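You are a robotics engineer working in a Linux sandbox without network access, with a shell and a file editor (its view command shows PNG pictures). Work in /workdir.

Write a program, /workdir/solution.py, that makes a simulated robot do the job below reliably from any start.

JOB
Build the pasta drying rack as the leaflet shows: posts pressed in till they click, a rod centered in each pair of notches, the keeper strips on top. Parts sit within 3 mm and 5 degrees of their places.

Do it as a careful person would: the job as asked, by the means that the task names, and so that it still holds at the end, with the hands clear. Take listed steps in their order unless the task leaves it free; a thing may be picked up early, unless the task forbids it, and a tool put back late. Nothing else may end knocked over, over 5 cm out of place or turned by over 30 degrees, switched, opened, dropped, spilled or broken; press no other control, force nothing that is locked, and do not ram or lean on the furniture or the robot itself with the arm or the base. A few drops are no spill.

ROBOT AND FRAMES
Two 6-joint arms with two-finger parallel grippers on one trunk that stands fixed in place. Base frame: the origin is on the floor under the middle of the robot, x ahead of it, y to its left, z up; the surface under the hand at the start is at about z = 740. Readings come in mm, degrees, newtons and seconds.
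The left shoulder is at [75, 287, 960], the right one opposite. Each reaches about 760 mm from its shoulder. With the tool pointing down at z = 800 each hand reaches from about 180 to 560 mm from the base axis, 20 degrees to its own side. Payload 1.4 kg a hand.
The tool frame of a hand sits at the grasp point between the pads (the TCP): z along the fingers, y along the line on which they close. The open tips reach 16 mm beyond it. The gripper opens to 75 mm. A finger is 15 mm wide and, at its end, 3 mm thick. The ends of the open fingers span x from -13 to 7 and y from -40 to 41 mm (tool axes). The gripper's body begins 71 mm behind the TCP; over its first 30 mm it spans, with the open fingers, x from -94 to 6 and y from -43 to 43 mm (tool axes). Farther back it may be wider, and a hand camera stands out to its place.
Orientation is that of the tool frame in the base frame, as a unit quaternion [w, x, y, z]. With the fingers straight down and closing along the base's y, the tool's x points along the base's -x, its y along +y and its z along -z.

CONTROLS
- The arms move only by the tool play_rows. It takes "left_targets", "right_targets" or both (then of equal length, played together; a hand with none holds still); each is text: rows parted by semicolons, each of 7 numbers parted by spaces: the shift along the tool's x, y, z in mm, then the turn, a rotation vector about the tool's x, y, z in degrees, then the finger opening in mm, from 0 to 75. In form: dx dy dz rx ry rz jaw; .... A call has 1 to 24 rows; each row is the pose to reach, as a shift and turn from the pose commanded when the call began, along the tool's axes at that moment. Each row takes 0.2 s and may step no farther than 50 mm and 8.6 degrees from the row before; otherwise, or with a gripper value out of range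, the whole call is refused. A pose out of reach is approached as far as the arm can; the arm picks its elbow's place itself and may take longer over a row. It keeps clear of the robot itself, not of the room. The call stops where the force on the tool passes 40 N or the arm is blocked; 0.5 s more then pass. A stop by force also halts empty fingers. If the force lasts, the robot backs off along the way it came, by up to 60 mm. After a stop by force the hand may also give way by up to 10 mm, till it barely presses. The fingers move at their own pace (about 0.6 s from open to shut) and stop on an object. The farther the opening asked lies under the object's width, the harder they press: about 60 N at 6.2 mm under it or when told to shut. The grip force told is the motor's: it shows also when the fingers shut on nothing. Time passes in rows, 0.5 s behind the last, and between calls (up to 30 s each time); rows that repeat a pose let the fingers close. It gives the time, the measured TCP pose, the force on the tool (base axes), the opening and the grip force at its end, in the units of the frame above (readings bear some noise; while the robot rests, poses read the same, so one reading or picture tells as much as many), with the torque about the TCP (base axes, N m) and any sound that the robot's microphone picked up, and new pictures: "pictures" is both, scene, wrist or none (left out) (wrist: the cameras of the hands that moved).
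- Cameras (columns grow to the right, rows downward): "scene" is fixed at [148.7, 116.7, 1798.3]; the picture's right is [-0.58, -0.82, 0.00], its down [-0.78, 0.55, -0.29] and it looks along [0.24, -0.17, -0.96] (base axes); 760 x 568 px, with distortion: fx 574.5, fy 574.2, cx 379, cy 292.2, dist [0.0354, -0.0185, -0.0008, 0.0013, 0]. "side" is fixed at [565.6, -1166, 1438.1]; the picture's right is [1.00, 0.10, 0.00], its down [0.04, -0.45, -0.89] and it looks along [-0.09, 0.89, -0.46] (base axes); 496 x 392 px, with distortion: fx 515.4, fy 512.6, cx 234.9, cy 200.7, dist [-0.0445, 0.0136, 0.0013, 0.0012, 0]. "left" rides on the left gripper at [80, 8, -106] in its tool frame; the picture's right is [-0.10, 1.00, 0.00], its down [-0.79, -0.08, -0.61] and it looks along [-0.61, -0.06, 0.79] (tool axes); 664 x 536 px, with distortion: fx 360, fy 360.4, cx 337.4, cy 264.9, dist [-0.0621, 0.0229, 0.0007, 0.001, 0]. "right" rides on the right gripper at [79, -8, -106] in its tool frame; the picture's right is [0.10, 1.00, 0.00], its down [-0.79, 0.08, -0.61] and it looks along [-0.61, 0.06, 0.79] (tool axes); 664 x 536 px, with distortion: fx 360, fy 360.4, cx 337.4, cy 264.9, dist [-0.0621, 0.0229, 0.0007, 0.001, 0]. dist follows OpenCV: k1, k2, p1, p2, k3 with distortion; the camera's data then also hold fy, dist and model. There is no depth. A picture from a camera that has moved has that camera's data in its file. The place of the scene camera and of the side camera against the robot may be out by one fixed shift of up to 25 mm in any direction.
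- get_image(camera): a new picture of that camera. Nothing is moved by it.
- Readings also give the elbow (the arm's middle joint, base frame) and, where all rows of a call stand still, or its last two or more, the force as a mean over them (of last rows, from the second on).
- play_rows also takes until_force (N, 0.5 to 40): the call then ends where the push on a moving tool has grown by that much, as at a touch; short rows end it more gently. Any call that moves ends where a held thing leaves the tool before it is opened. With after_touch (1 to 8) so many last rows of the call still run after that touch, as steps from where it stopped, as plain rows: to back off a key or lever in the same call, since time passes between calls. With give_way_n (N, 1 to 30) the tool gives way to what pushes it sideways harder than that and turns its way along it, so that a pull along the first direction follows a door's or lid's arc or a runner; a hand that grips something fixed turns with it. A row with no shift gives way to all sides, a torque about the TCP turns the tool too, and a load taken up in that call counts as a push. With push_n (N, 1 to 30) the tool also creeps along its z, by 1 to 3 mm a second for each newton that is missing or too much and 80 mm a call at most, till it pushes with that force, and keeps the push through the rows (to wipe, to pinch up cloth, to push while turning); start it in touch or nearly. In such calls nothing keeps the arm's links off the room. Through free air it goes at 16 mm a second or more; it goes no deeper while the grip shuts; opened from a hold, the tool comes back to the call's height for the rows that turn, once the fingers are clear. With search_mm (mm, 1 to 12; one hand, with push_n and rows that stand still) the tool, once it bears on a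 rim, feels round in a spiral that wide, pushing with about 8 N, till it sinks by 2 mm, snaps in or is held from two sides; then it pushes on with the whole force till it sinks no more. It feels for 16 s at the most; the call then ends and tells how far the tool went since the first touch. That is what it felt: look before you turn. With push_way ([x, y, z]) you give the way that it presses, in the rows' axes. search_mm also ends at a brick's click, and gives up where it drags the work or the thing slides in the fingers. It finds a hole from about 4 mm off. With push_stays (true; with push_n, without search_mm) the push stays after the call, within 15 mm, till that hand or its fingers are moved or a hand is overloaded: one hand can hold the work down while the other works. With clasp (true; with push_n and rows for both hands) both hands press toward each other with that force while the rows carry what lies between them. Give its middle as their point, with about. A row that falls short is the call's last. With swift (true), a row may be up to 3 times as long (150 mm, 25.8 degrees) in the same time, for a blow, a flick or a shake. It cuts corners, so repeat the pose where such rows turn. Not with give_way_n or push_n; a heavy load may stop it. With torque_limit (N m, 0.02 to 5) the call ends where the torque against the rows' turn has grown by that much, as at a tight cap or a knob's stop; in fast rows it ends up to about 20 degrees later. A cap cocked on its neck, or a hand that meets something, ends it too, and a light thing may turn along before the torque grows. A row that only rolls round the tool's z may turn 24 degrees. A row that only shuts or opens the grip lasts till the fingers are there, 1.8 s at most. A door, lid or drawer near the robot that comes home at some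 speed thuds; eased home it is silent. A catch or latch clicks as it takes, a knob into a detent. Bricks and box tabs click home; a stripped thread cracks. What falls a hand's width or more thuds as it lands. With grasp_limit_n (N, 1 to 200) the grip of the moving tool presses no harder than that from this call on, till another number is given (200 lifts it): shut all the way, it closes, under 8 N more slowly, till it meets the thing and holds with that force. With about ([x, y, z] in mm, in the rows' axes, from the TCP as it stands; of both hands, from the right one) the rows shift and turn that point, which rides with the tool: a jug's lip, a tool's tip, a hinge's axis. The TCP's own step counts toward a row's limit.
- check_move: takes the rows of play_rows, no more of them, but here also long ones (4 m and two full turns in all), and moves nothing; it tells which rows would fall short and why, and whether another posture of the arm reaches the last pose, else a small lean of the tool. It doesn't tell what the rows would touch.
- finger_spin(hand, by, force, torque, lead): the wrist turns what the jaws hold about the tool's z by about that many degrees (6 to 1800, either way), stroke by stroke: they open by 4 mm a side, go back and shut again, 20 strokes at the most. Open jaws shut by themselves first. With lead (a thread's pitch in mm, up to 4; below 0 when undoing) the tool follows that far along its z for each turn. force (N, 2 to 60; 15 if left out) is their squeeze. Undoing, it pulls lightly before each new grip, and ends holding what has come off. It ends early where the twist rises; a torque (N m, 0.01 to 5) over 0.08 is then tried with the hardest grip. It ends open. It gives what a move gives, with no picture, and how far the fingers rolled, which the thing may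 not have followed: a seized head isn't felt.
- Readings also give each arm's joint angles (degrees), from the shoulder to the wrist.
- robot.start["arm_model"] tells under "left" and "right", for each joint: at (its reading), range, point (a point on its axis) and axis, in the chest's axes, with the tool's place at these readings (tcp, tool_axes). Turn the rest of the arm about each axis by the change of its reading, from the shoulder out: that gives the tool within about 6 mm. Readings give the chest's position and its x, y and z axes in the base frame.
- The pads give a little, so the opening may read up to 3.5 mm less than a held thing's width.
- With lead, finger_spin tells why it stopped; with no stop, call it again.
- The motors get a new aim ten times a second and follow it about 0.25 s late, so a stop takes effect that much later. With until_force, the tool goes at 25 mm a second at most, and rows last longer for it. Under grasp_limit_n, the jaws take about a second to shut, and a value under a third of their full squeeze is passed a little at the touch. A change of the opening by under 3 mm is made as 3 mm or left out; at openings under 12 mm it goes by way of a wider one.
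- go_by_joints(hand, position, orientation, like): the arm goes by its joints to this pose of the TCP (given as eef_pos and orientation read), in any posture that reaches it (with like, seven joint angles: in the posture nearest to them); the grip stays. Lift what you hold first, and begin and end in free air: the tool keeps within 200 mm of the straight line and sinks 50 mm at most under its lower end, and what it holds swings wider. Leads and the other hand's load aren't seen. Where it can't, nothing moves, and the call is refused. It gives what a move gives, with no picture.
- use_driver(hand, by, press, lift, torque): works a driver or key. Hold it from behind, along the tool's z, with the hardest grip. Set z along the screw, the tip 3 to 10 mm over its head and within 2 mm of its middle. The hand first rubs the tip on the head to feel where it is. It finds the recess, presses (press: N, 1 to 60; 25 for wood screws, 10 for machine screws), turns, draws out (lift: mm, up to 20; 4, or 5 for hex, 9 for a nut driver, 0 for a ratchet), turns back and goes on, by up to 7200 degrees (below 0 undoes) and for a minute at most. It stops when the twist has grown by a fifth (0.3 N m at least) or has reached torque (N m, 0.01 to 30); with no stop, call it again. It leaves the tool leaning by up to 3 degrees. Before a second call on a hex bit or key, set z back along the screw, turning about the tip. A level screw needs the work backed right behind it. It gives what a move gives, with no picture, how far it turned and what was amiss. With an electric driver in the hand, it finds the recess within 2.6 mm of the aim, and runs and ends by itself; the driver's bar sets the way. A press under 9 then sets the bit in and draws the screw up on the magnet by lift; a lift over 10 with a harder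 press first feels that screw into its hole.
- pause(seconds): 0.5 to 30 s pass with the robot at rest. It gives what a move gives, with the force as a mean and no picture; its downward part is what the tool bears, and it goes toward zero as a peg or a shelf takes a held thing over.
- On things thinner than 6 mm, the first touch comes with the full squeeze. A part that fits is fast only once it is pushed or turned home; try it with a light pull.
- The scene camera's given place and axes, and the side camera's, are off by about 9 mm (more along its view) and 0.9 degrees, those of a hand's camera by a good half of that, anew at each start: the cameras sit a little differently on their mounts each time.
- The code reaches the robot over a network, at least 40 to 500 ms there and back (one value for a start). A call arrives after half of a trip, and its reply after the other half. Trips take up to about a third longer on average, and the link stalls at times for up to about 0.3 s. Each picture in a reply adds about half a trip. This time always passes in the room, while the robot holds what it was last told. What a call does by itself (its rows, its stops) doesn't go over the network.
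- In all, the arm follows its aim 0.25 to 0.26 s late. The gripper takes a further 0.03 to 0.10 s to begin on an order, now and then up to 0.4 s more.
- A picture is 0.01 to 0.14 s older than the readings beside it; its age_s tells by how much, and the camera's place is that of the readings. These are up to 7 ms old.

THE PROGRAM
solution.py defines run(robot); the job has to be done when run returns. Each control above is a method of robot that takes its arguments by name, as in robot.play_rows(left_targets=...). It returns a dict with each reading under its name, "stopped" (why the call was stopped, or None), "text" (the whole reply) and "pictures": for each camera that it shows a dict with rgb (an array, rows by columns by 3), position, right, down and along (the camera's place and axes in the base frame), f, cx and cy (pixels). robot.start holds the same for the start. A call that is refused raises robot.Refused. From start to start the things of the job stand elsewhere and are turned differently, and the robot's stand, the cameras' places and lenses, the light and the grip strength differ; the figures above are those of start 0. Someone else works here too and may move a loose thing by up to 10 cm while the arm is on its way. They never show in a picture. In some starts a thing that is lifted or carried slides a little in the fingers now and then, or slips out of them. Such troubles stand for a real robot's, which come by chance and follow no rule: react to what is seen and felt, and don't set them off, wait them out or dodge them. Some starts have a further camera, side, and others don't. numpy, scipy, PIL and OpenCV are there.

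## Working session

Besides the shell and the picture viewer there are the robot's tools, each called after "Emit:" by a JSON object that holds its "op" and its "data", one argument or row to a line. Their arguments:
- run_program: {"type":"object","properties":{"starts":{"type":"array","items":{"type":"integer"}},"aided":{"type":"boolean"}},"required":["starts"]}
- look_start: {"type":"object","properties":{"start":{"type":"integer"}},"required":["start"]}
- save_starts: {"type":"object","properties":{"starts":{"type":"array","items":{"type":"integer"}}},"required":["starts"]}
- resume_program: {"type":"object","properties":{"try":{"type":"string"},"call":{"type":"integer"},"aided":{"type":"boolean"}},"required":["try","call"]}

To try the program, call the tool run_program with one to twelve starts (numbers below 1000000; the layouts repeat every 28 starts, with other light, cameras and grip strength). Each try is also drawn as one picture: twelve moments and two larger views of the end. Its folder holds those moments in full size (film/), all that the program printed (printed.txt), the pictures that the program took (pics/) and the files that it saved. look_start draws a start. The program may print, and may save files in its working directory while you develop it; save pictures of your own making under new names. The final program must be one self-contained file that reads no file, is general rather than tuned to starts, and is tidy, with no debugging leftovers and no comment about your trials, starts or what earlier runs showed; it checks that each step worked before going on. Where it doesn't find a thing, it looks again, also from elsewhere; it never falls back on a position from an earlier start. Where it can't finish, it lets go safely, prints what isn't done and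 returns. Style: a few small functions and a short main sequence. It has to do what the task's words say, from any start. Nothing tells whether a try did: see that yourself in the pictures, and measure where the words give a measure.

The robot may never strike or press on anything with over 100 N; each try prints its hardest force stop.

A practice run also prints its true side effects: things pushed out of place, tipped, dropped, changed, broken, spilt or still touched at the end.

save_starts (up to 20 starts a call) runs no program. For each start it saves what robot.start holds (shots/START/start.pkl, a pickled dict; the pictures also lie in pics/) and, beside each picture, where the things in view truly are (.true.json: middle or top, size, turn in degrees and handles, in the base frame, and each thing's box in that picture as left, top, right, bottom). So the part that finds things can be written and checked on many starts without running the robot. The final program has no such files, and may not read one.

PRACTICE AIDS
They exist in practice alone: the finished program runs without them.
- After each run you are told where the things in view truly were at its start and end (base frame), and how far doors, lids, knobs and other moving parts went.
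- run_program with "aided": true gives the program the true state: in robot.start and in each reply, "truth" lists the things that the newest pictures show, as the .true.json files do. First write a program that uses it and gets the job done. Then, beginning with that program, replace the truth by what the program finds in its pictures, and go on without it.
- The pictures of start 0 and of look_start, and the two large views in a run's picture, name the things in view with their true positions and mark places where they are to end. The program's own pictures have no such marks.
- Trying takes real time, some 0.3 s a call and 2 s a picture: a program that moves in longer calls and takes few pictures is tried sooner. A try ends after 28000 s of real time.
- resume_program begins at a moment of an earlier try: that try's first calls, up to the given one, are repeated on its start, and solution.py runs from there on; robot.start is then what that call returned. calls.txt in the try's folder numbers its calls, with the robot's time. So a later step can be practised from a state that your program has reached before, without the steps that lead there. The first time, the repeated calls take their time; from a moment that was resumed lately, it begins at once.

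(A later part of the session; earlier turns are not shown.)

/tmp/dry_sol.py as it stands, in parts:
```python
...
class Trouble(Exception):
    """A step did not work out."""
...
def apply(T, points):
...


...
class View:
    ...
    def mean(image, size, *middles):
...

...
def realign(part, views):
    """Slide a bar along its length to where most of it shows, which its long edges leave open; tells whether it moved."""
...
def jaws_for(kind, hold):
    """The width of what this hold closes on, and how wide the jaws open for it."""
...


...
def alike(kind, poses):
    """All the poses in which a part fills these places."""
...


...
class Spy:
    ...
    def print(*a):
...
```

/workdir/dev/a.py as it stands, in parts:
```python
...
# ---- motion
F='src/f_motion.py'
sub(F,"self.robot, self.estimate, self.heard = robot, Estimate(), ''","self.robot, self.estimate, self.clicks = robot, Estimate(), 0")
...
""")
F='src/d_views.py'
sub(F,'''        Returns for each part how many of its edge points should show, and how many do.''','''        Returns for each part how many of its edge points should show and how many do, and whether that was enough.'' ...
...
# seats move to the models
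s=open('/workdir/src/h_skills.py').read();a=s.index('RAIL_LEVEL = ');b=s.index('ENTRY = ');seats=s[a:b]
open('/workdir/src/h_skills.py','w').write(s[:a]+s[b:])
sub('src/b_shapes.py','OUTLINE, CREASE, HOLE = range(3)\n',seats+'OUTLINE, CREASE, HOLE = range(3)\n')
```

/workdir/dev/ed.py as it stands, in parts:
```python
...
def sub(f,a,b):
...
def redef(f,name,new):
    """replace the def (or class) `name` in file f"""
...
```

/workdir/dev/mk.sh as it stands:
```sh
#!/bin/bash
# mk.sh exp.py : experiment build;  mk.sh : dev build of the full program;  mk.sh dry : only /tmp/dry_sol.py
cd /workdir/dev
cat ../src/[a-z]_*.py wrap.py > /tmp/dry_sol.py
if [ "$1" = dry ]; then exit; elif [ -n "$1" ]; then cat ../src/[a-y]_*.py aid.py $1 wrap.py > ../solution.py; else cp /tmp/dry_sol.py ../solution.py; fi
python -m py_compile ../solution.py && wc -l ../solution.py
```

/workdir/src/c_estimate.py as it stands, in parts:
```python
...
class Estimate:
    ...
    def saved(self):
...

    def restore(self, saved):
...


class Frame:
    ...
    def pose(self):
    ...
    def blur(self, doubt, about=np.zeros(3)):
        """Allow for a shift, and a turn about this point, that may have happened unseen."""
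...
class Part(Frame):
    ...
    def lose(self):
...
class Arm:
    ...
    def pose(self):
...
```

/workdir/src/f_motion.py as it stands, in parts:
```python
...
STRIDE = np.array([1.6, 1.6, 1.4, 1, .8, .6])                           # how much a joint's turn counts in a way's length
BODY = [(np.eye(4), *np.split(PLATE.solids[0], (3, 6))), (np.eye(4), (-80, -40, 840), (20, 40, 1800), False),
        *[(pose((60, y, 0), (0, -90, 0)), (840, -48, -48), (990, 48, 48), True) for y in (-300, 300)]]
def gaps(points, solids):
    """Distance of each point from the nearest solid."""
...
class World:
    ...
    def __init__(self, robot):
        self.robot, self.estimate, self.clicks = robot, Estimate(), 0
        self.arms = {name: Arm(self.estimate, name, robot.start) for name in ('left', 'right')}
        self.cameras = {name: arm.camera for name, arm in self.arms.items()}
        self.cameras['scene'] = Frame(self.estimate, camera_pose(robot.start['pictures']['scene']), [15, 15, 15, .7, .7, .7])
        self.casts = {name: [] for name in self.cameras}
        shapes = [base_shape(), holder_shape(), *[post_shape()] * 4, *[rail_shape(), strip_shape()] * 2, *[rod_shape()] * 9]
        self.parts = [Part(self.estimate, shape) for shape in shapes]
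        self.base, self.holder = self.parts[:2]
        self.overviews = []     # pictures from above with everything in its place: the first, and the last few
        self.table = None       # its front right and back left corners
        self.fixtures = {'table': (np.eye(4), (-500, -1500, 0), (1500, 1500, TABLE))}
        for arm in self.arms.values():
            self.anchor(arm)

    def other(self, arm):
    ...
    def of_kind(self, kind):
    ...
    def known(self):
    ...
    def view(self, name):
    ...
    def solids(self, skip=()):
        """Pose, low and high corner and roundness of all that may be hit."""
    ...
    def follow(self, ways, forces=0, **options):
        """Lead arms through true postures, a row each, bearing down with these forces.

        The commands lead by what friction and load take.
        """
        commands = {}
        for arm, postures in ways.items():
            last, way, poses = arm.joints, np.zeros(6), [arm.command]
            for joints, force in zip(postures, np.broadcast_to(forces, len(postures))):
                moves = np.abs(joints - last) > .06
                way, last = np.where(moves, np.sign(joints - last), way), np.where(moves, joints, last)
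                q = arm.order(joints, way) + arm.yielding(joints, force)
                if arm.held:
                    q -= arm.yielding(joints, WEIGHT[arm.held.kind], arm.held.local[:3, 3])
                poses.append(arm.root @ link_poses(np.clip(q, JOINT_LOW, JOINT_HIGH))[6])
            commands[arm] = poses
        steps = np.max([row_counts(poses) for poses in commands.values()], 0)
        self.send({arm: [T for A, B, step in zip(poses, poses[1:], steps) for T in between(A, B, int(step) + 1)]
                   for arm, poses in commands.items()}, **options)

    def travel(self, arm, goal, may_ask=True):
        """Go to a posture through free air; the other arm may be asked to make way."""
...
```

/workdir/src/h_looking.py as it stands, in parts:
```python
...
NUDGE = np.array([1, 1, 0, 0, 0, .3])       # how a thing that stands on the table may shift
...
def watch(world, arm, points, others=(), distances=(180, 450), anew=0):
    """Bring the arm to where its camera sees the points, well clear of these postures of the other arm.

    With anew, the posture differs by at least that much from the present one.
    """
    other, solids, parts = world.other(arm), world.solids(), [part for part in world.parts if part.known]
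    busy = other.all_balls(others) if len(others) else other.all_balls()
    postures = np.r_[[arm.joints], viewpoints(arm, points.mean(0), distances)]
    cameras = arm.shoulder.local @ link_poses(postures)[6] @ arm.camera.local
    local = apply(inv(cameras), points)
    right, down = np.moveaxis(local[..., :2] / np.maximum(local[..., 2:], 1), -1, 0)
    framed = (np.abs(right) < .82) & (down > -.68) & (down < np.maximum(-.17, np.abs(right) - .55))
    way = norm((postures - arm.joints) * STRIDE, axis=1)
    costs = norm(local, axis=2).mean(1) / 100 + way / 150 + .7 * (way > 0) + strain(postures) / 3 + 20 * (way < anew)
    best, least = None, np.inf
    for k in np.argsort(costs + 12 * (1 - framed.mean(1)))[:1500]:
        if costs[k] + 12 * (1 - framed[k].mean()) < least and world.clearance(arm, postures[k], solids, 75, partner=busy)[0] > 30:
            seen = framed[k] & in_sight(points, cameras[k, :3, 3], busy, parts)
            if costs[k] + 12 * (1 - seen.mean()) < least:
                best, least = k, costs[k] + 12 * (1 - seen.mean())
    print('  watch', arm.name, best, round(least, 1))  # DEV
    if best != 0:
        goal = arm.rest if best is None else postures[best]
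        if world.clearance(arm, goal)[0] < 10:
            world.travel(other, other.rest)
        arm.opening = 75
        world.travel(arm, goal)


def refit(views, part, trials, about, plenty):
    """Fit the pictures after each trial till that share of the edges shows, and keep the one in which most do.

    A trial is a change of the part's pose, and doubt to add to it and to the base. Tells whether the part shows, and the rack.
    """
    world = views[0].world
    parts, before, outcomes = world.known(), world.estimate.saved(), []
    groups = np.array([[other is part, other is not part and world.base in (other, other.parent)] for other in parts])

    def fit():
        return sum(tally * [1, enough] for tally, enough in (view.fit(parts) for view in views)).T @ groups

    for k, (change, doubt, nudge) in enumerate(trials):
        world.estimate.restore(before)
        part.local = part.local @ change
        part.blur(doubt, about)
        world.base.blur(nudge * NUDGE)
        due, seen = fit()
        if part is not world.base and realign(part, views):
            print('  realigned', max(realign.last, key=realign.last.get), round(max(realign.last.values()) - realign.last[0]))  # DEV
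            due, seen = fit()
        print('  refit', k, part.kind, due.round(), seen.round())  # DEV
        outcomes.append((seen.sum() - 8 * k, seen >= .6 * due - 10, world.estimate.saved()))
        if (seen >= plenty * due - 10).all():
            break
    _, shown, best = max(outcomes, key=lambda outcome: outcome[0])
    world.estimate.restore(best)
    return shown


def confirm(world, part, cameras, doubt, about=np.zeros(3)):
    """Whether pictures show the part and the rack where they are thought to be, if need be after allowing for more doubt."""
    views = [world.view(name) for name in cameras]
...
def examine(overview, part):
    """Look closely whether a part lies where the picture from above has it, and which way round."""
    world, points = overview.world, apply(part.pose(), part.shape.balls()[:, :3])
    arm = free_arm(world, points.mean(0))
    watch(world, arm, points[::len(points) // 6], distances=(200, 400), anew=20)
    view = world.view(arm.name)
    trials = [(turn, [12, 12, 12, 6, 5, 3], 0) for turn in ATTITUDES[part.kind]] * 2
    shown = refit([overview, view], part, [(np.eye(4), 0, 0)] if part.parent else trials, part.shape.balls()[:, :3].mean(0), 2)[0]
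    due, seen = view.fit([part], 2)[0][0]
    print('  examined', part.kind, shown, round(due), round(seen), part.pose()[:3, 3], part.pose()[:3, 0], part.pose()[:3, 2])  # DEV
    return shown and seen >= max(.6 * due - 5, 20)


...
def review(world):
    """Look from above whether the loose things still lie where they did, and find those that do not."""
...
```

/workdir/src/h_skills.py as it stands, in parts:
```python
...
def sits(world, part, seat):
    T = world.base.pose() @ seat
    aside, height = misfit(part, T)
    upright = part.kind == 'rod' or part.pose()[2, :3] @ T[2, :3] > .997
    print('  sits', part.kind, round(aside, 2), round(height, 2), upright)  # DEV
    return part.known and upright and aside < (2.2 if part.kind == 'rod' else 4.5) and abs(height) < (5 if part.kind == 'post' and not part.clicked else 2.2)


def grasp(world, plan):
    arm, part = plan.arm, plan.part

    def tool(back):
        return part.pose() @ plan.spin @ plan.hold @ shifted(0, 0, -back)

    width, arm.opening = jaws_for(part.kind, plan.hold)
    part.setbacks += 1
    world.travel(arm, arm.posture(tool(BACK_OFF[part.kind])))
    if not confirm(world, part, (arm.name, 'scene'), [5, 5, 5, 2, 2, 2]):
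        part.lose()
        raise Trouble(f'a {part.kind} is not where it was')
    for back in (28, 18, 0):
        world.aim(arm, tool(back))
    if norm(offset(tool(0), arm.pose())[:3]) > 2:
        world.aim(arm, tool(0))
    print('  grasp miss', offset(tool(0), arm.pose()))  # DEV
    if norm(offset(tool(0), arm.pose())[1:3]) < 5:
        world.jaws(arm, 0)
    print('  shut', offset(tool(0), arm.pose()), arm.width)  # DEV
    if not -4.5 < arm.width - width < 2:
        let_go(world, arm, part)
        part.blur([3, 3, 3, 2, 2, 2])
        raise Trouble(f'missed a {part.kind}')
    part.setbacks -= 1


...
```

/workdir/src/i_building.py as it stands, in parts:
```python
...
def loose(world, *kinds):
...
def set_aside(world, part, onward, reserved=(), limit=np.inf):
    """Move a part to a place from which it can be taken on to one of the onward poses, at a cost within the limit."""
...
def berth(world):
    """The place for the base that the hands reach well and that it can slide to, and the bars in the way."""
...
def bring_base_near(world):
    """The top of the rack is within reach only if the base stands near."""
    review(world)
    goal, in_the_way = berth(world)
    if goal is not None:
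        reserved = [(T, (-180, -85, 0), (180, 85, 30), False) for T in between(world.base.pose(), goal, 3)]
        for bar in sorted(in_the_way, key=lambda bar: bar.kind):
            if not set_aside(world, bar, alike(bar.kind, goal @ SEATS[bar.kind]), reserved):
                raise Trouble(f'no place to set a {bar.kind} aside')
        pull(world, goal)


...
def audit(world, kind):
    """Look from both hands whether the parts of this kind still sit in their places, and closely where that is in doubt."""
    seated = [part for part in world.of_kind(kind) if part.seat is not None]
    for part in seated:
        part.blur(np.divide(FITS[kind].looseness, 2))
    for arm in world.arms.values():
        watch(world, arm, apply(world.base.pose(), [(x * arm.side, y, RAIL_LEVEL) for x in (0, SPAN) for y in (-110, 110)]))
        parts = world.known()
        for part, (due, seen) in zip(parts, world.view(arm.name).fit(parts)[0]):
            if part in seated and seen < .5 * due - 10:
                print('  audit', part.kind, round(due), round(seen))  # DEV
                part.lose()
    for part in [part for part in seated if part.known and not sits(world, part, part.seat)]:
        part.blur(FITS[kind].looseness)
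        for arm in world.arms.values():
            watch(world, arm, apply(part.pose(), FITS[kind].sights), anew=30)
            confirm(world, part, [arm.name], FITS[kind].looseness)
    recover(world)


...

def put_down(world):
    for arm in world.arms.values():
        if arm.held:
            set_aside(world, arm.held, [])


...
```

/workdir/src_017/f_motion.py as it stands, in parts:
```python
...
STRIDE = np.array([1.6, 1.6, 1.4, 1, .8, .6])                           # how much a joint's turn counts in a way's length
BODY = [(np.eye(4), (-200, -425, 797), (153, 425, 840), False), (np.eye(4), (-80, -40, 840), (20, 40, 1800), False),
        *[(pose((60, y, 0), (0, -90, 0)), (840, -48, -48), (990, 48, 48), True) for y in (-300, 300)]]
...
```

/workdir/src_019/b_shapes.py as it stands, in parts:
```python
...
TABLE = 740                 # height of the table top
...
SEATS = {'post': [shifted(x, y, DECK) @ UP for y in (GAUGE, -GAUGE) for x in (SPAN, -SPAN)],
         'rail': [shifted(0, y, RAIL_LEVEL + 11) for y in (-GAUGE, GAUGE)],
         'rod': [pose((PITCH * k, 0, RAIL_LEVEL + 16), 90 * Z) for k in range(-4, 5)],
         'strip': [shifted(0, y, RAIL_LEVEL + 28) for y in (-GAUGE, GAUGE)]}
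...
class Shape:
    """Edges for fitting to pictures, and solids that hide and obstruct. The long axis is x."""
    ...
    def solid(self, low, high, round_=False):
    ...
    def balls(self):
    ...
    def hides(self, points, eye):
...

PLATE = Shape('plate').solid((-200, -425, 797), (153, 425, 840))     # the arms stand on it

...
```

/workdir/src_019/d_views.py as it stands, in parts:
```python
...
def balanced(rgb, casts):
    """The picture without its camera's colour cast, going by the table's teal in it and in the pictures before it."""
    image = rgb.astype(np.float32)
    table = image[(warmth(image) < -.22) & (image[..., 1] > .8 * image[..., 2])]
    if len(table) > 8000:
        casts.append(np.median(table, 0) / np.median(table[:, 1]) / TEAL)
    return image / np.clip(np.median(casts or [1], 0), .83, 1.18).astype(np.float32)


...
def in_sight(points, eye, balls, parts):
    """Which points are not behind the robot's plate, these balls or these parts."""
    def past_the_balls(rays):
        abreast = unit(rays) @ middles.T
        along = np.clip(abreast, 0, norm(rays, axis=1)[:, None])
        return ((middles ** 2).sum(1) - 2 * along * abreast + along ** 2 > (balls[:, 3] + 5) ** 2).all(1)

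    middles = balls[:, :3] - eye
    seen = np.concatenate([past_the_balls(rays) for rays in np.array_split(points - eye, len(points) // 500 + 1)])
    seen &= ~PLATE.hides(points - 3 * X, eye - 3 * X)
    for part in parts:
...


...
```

```bash
cd /workdir/dev; export PYTHONPATH=$PYTHONPATH:/workdir/dev OMP_NUM_THREADS=1 OPENBLAS_NUM_THREADS=1; cp -r ../src ../src_020; cat > /tmp/e2.py <<'EOF'
from ed import *
sub('src/b_shapes.py',"PLATE = Shape('plate').solid((-200, -425, 797), (153, 425, 840))     # the arms stand on it",
"PLATE = Shape('plate').solid((-200, -425, 797), (163, 425, 856))     # the arms stand on it")
sub('src/d_views.py',"PLATE.hides(points - 3 * X, eye - 3 * X)","PLATE.hides(points - 9 * X, eye - 9 * X)")
sub('src/f_motion.py',"BODY = [(np.eye(4), *np.split(PLATE.solids[0], (3, 6))), (np.eye(4), (-80, -40, 840), (20, 40, 1800), False),",
"BODY = [(np.eye(4), (-200, -425, 797), (153, 425, 840), False), (np.eye(4), (-80, -40, 840), (20, 40, 1800), False),")
sub('src/f_motion.py',"self.fixtures = {'table': (np.eye(4), (-500, -1500, 0), (1500, 1500, TABLE))}",
"self.fixtures = {'table': (np.eye(4), (-500, -1500, 0), (1500, 1500, TABLE)), 'plate': (np.eye(4), *PLATE.solids[0, :6].reshape(2, 3))}")
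sub('src/d_views.py',"""    return image / np.clip(np.median(casts or [1], 0), .83, 1.18).astype(np.float32)
""","""    image /= np.clip(np.median(casts or [1], 0), .83, 1.18)
    glaring = rgb >= 250        # where red is cut off, green and blue tell what it would be
    image[..., 0] = np.maximum(image[..., 0], glaring[..., 0] * (1.5 * image[..., 1] - .5 * image[..., 2]))
    image[glaring.all(2)] = 255
    return image
""")
redef('src/h_looking.py','refit','''
def refit(views, part, trials, about, plenty):
    """Fit the pictures after each trial till that share of the edges shows, and keep the one in which most do.

    A trial is a change of the part's pose, and doubt to add to it and to the base. Tells whether the part shows, and the rack;
    where one picture shows them plainly, less is asked of the others.
    """
    world = views[0].world
    parts, before, outcomes = world.known(), world.estimate.saved(), []
    groups = np.array([[other is part, other is not part and world.base in (other, other.parent)] for other in parts])

    def fit():
        due, seen = np.stack([(tally * [1, enough]).T @ groups for tally, enough in (view.fit(parts) for view in views)], 1)
        return due.sum(0), seen.sum(0), (seen >= np.maximum(.8 * due, 30)).any(0)

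    for k, (change, doubt, nudge) in enumerate(trials):
        world.estimate.restore(before)
        part.local = part.local @ change
        part.blur(doubt, about)
        world.base.blur(nudge * NUDGE)
        due, seen, plain = fit()
        if part is not world.base and realign(part, views):
            print('  realigned', max(realign.last, key=realign.last.get), round(max(realign.last.values()) - realign.last[0]))  # DEV
            due, seen, plain = fit()
        print('  refit', k, part.kind, due.round(), seen.round(), plain)  # DEV
        outcomes.append((seen.sum() - 8 * k, seen >= np.where(plain, .4, .6) * due - 10, world.estimate.saved()))
        if (seen >= plenty * due - 10).all():
            break
    _, shown, best = max(outcomes, key=lambda outcome: outcome[0])
    world.estimate.restore(best)
    return shown
''')
sub('src/h_looking.py',"""    return shown and seen >= max(.6 * due - 5, 20)
""","""    sunken = gaps(apply(part.pose(), part.shape.balls()[:, :3]), world.solids([part])) < 2
    return shown and seen >= max(.6 * due - 5, 20) and sunken.mean() < .3
""")
sub('src/h_looking.py',"""    parts = world.known()
    for part, (due, seen) in zip(parts, world.view('scene').fit(parts)[0]):
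        if seen < .55 * due - 10 and part.seat is None and part.parent not in world.arms.values():
            print('  gone', part.kind, round(due), round(seen))  # DEV
            part.lose()
""","""    parts, overview = world.known(), world.view('scene')
    for part, (due, seen) in zip(parts, overview.fit(parts)[0]):
        if seen < .55 * due - 10 and part.seat is None and part.parent not in world.arms.values():
            print('  gone?', part.kind, round(due), round(seen))  # DEV
            if part.kind not in SEATS or not examine(overview, part):
                part.lose()
""")
sub('src/h_looking.py',"""        arm.opening = 75
        world.travel(arm, goal)
""","""        arm.opening = arm.opening if arm.held else 75
        world.travel(arm, goal)
""")
sub('src/h_skills.py',"""    width, arm.opening = jaws_for(part.kind, plan.hold)
    part.setbacks += 1
""","""    if arm.held:
        raise Trouble(f'the {arm.name} hand is not free')
    width, arm.opening = jaws_for(part.kind, plan.hold)
    part.setbacks += 1
""")
sub('src/h_skills.py',"""    return part.known and upright and aside < (2.2 if part.kind == 'rod' else 4.5) and abs(height) < (5 if part.kind == 'post' and not part.clicked else 2.2)
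""","""    covered = any(strip.seat is not None for strip in world.of_kind('strip'))
    loosely = part.kind == 'post' and not part.clicked
    return part.known and upright and aside < (4.5 if part.kind != 'rod' else 3 if covered else 2.2) and abs(height) < (5 if loosely else 2.2)
""")
sub('src/i_building.py',"""    T = world.base.pose() @ seat
    goals, parts = alike(kind, T), loose(world, kind)
""","""    put_down(world, but=kind)
    T = world.base.pose() @ seat
    goals, parts = alike(kind, T), loose(world, kind)
""")
sub('src/i_building.py',"""    review(world)
    goal, in_the_way = berth(world)
""","""    put_down(world)
    review(world)
    goal, in_the_way = berth(world)
""")
redef('src/i_building.py','put_down','''
def put_down(world, but=None):
    """Free the hands, except of a part of that kind."""
    for arm in world.arms.values():
        if arm.held and arm.held.kind != but and not set_aside(world, arm.held, []):
            raise Trouble(f'no place to put a {arm.held.kind} down')
''')
EOF
python /tmp/e2.py; cat dry.py; ./mk.sh dry; (for n in 17 16 25; do python dry.py $n; done > /tmp/d1 &  for n in 23 24 0; do python dry.py $n; done > /tmp/d2; wait); cat /tmp/d1 /tmp/d2
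```

```text
"""dry run of the whole plan on a kinematic robot with true poses; pictures only for the fixtures"""
from fake import *
import replay,sys,time,os,subprocess
def dry(n,verbose):
    m=replay.module('/tmp/dry_sol.py');f=Fake(n);T=f.start['truth'];log=[]
    def pr(*a,**k):
        s=' '.join(map(str,a));log.append(s)
        if verbose and not s.startswith('  ') or verbose>1: print(s,flush=True)
    import why;why.patch(m)
    m.print=pr;m.confirm=lambda *a,**k:True;m.review=m.rest;m.audit=lambda *a:None
    y=m.Arm.yielding;m.Arm.yielding=staticmethod(lambda j,f,p=(0,0,0):y(j,f,p)*(np.isscalar(f) and type(f) is int))
    m.Arm.friction=staticmethod(lambda q:np.full(6,1e-3));m.Arm.PLAY=np.full(6,1e-4)
    def scan(w,v,vet=None):
        if v.camera is w.cameras['scene']: v.__init__(w,'scene',f.start['pictures']['scene'])
        if not w.base.known:
            todo={k:w.of_kind(k) for k in('base','rail','strip','rod')};P=[]
            for t in T:
                k=t['name'].split()[-1];c=t['centre']
                if k=='post': P.append(np.array(c))
                if k in todo:
                    p=todo[k].pop();p.known=True;p.put(pose((c[0],c[1],dict(base=740,rail=751,strip=746,rod=758)[k]),(0,0,t['yaw']%180)),0)
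            P.sort(key=lambda c:c[0]);d=P[1]-P[0];c=P[0]+1.5*d
            w.holder.put(pose((c[0],c[1],740),(0,0,np.degrees(np.arctan2(d[1],d[0])))),0);w.holder.known=True
            for p,x in zip(w.of_kind('post'),(-105,-35,35,105)): p.put(w.holder.pose()@shifted(x,0,24)@UP,0,w.holder);p.known=True
            # line the scene camera up with the truth
            v.fit([p for p in w.parts if p.known],.2)
        return True
    def grasp(w,plan,g=m.grasp): f.grip=m.jaws_for(plan.part.kind,plan.hold)[0]-1;g(w,plan)
    m.grasp=grasp
    def fol(w,ways,forces=0,g=m.World.follow):
        g(w,ways,forces)
        if np.ndim(forces) and forces[-1]>9: w.clicks+=1
    m.World.follow=fol
    m.scan=scan;t0=time.time();res='ok'
    m.real_run(m.Spy(f));res=log[-1]
    costs=[l.split(']')[1].split()[:2] for l in log if l.startswith('fill ')]
    print(n,res,'cpu %.0f sim %.0f'%(time.time()-t0,f.clock),' '.join(a[0]+c for a,c in costs),'|',sum(l.startswith('aside') for l in log),'aside',[l for l in log if ':' in l][:3],flush=True)
if __name__=='__main__':
    v=sum(a=='-v' for a in sys.argv)
    for n in [int(a) for a in sys.argv[1:] if a!='-v']: dry(n,v)
17 The rack is built. cpu 45 sim 944 r1.7 r1.2 r2.6 r1.4 r4.7 l2.1 l1.9 l1.7 l1.4 l1.3 l1.4 l1.4 l1.4 l1.6 l2.0 r3.9 r2.2 | 1 aside []
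16 The rack is built. cpu 46 sim 1023 l2.5 r1.0 l2.6 r1.1 l5.6 r2.8 l1.4 l1.4 l1.4 l1.5 l1.5 l1.6 l1.7 l1.9 l2.1 l6.6 l4.3 | 2 aside []
25 The rack is built. cpu 33 sim 994 l3.6 r1.1 r5.5 r2.2 l4.9 l3.6 l1.1 l1.0 l1.0 l1.0 l1.0 l1.1 l1.2 l1.4 l1.7 l5.4 r2.8 | 2 aside []
23 The rack is built. cpu 35 sim 1013 l2.6 r1.0 l4.5 r1.8 l5.3 r3.0 l1.1 l1.1 l1.2 l1.0 l1.1 l1.2 l1.4 l1.4 l1.5 r5.7 r2.8 | 2 aside []
24 The rack is built. cpu 42 sim 1046 l3.0 r1.1 r6.0 r1.1 l6.1 r3.0 l1.1 l1.0 l1.1 l1.2 l1.2 l1.3 l1.3 l1.4 l1.6 l6.8 r3.0 | 2 aside []
0 The rack is built. cpu 40 sim 984 r1.9 r1.1 r2.1 r1.2 l3.2 r1.7 l1.9 l1.7 l1.6 l1.5 l1.4 l1.5 l1.5 l1.5 l1.6 r3.0 r1.8 | 2 aside []
```

```bash
cd /workdir/dev; ./mk.sh
```

```text
1963 ../solution.py
```

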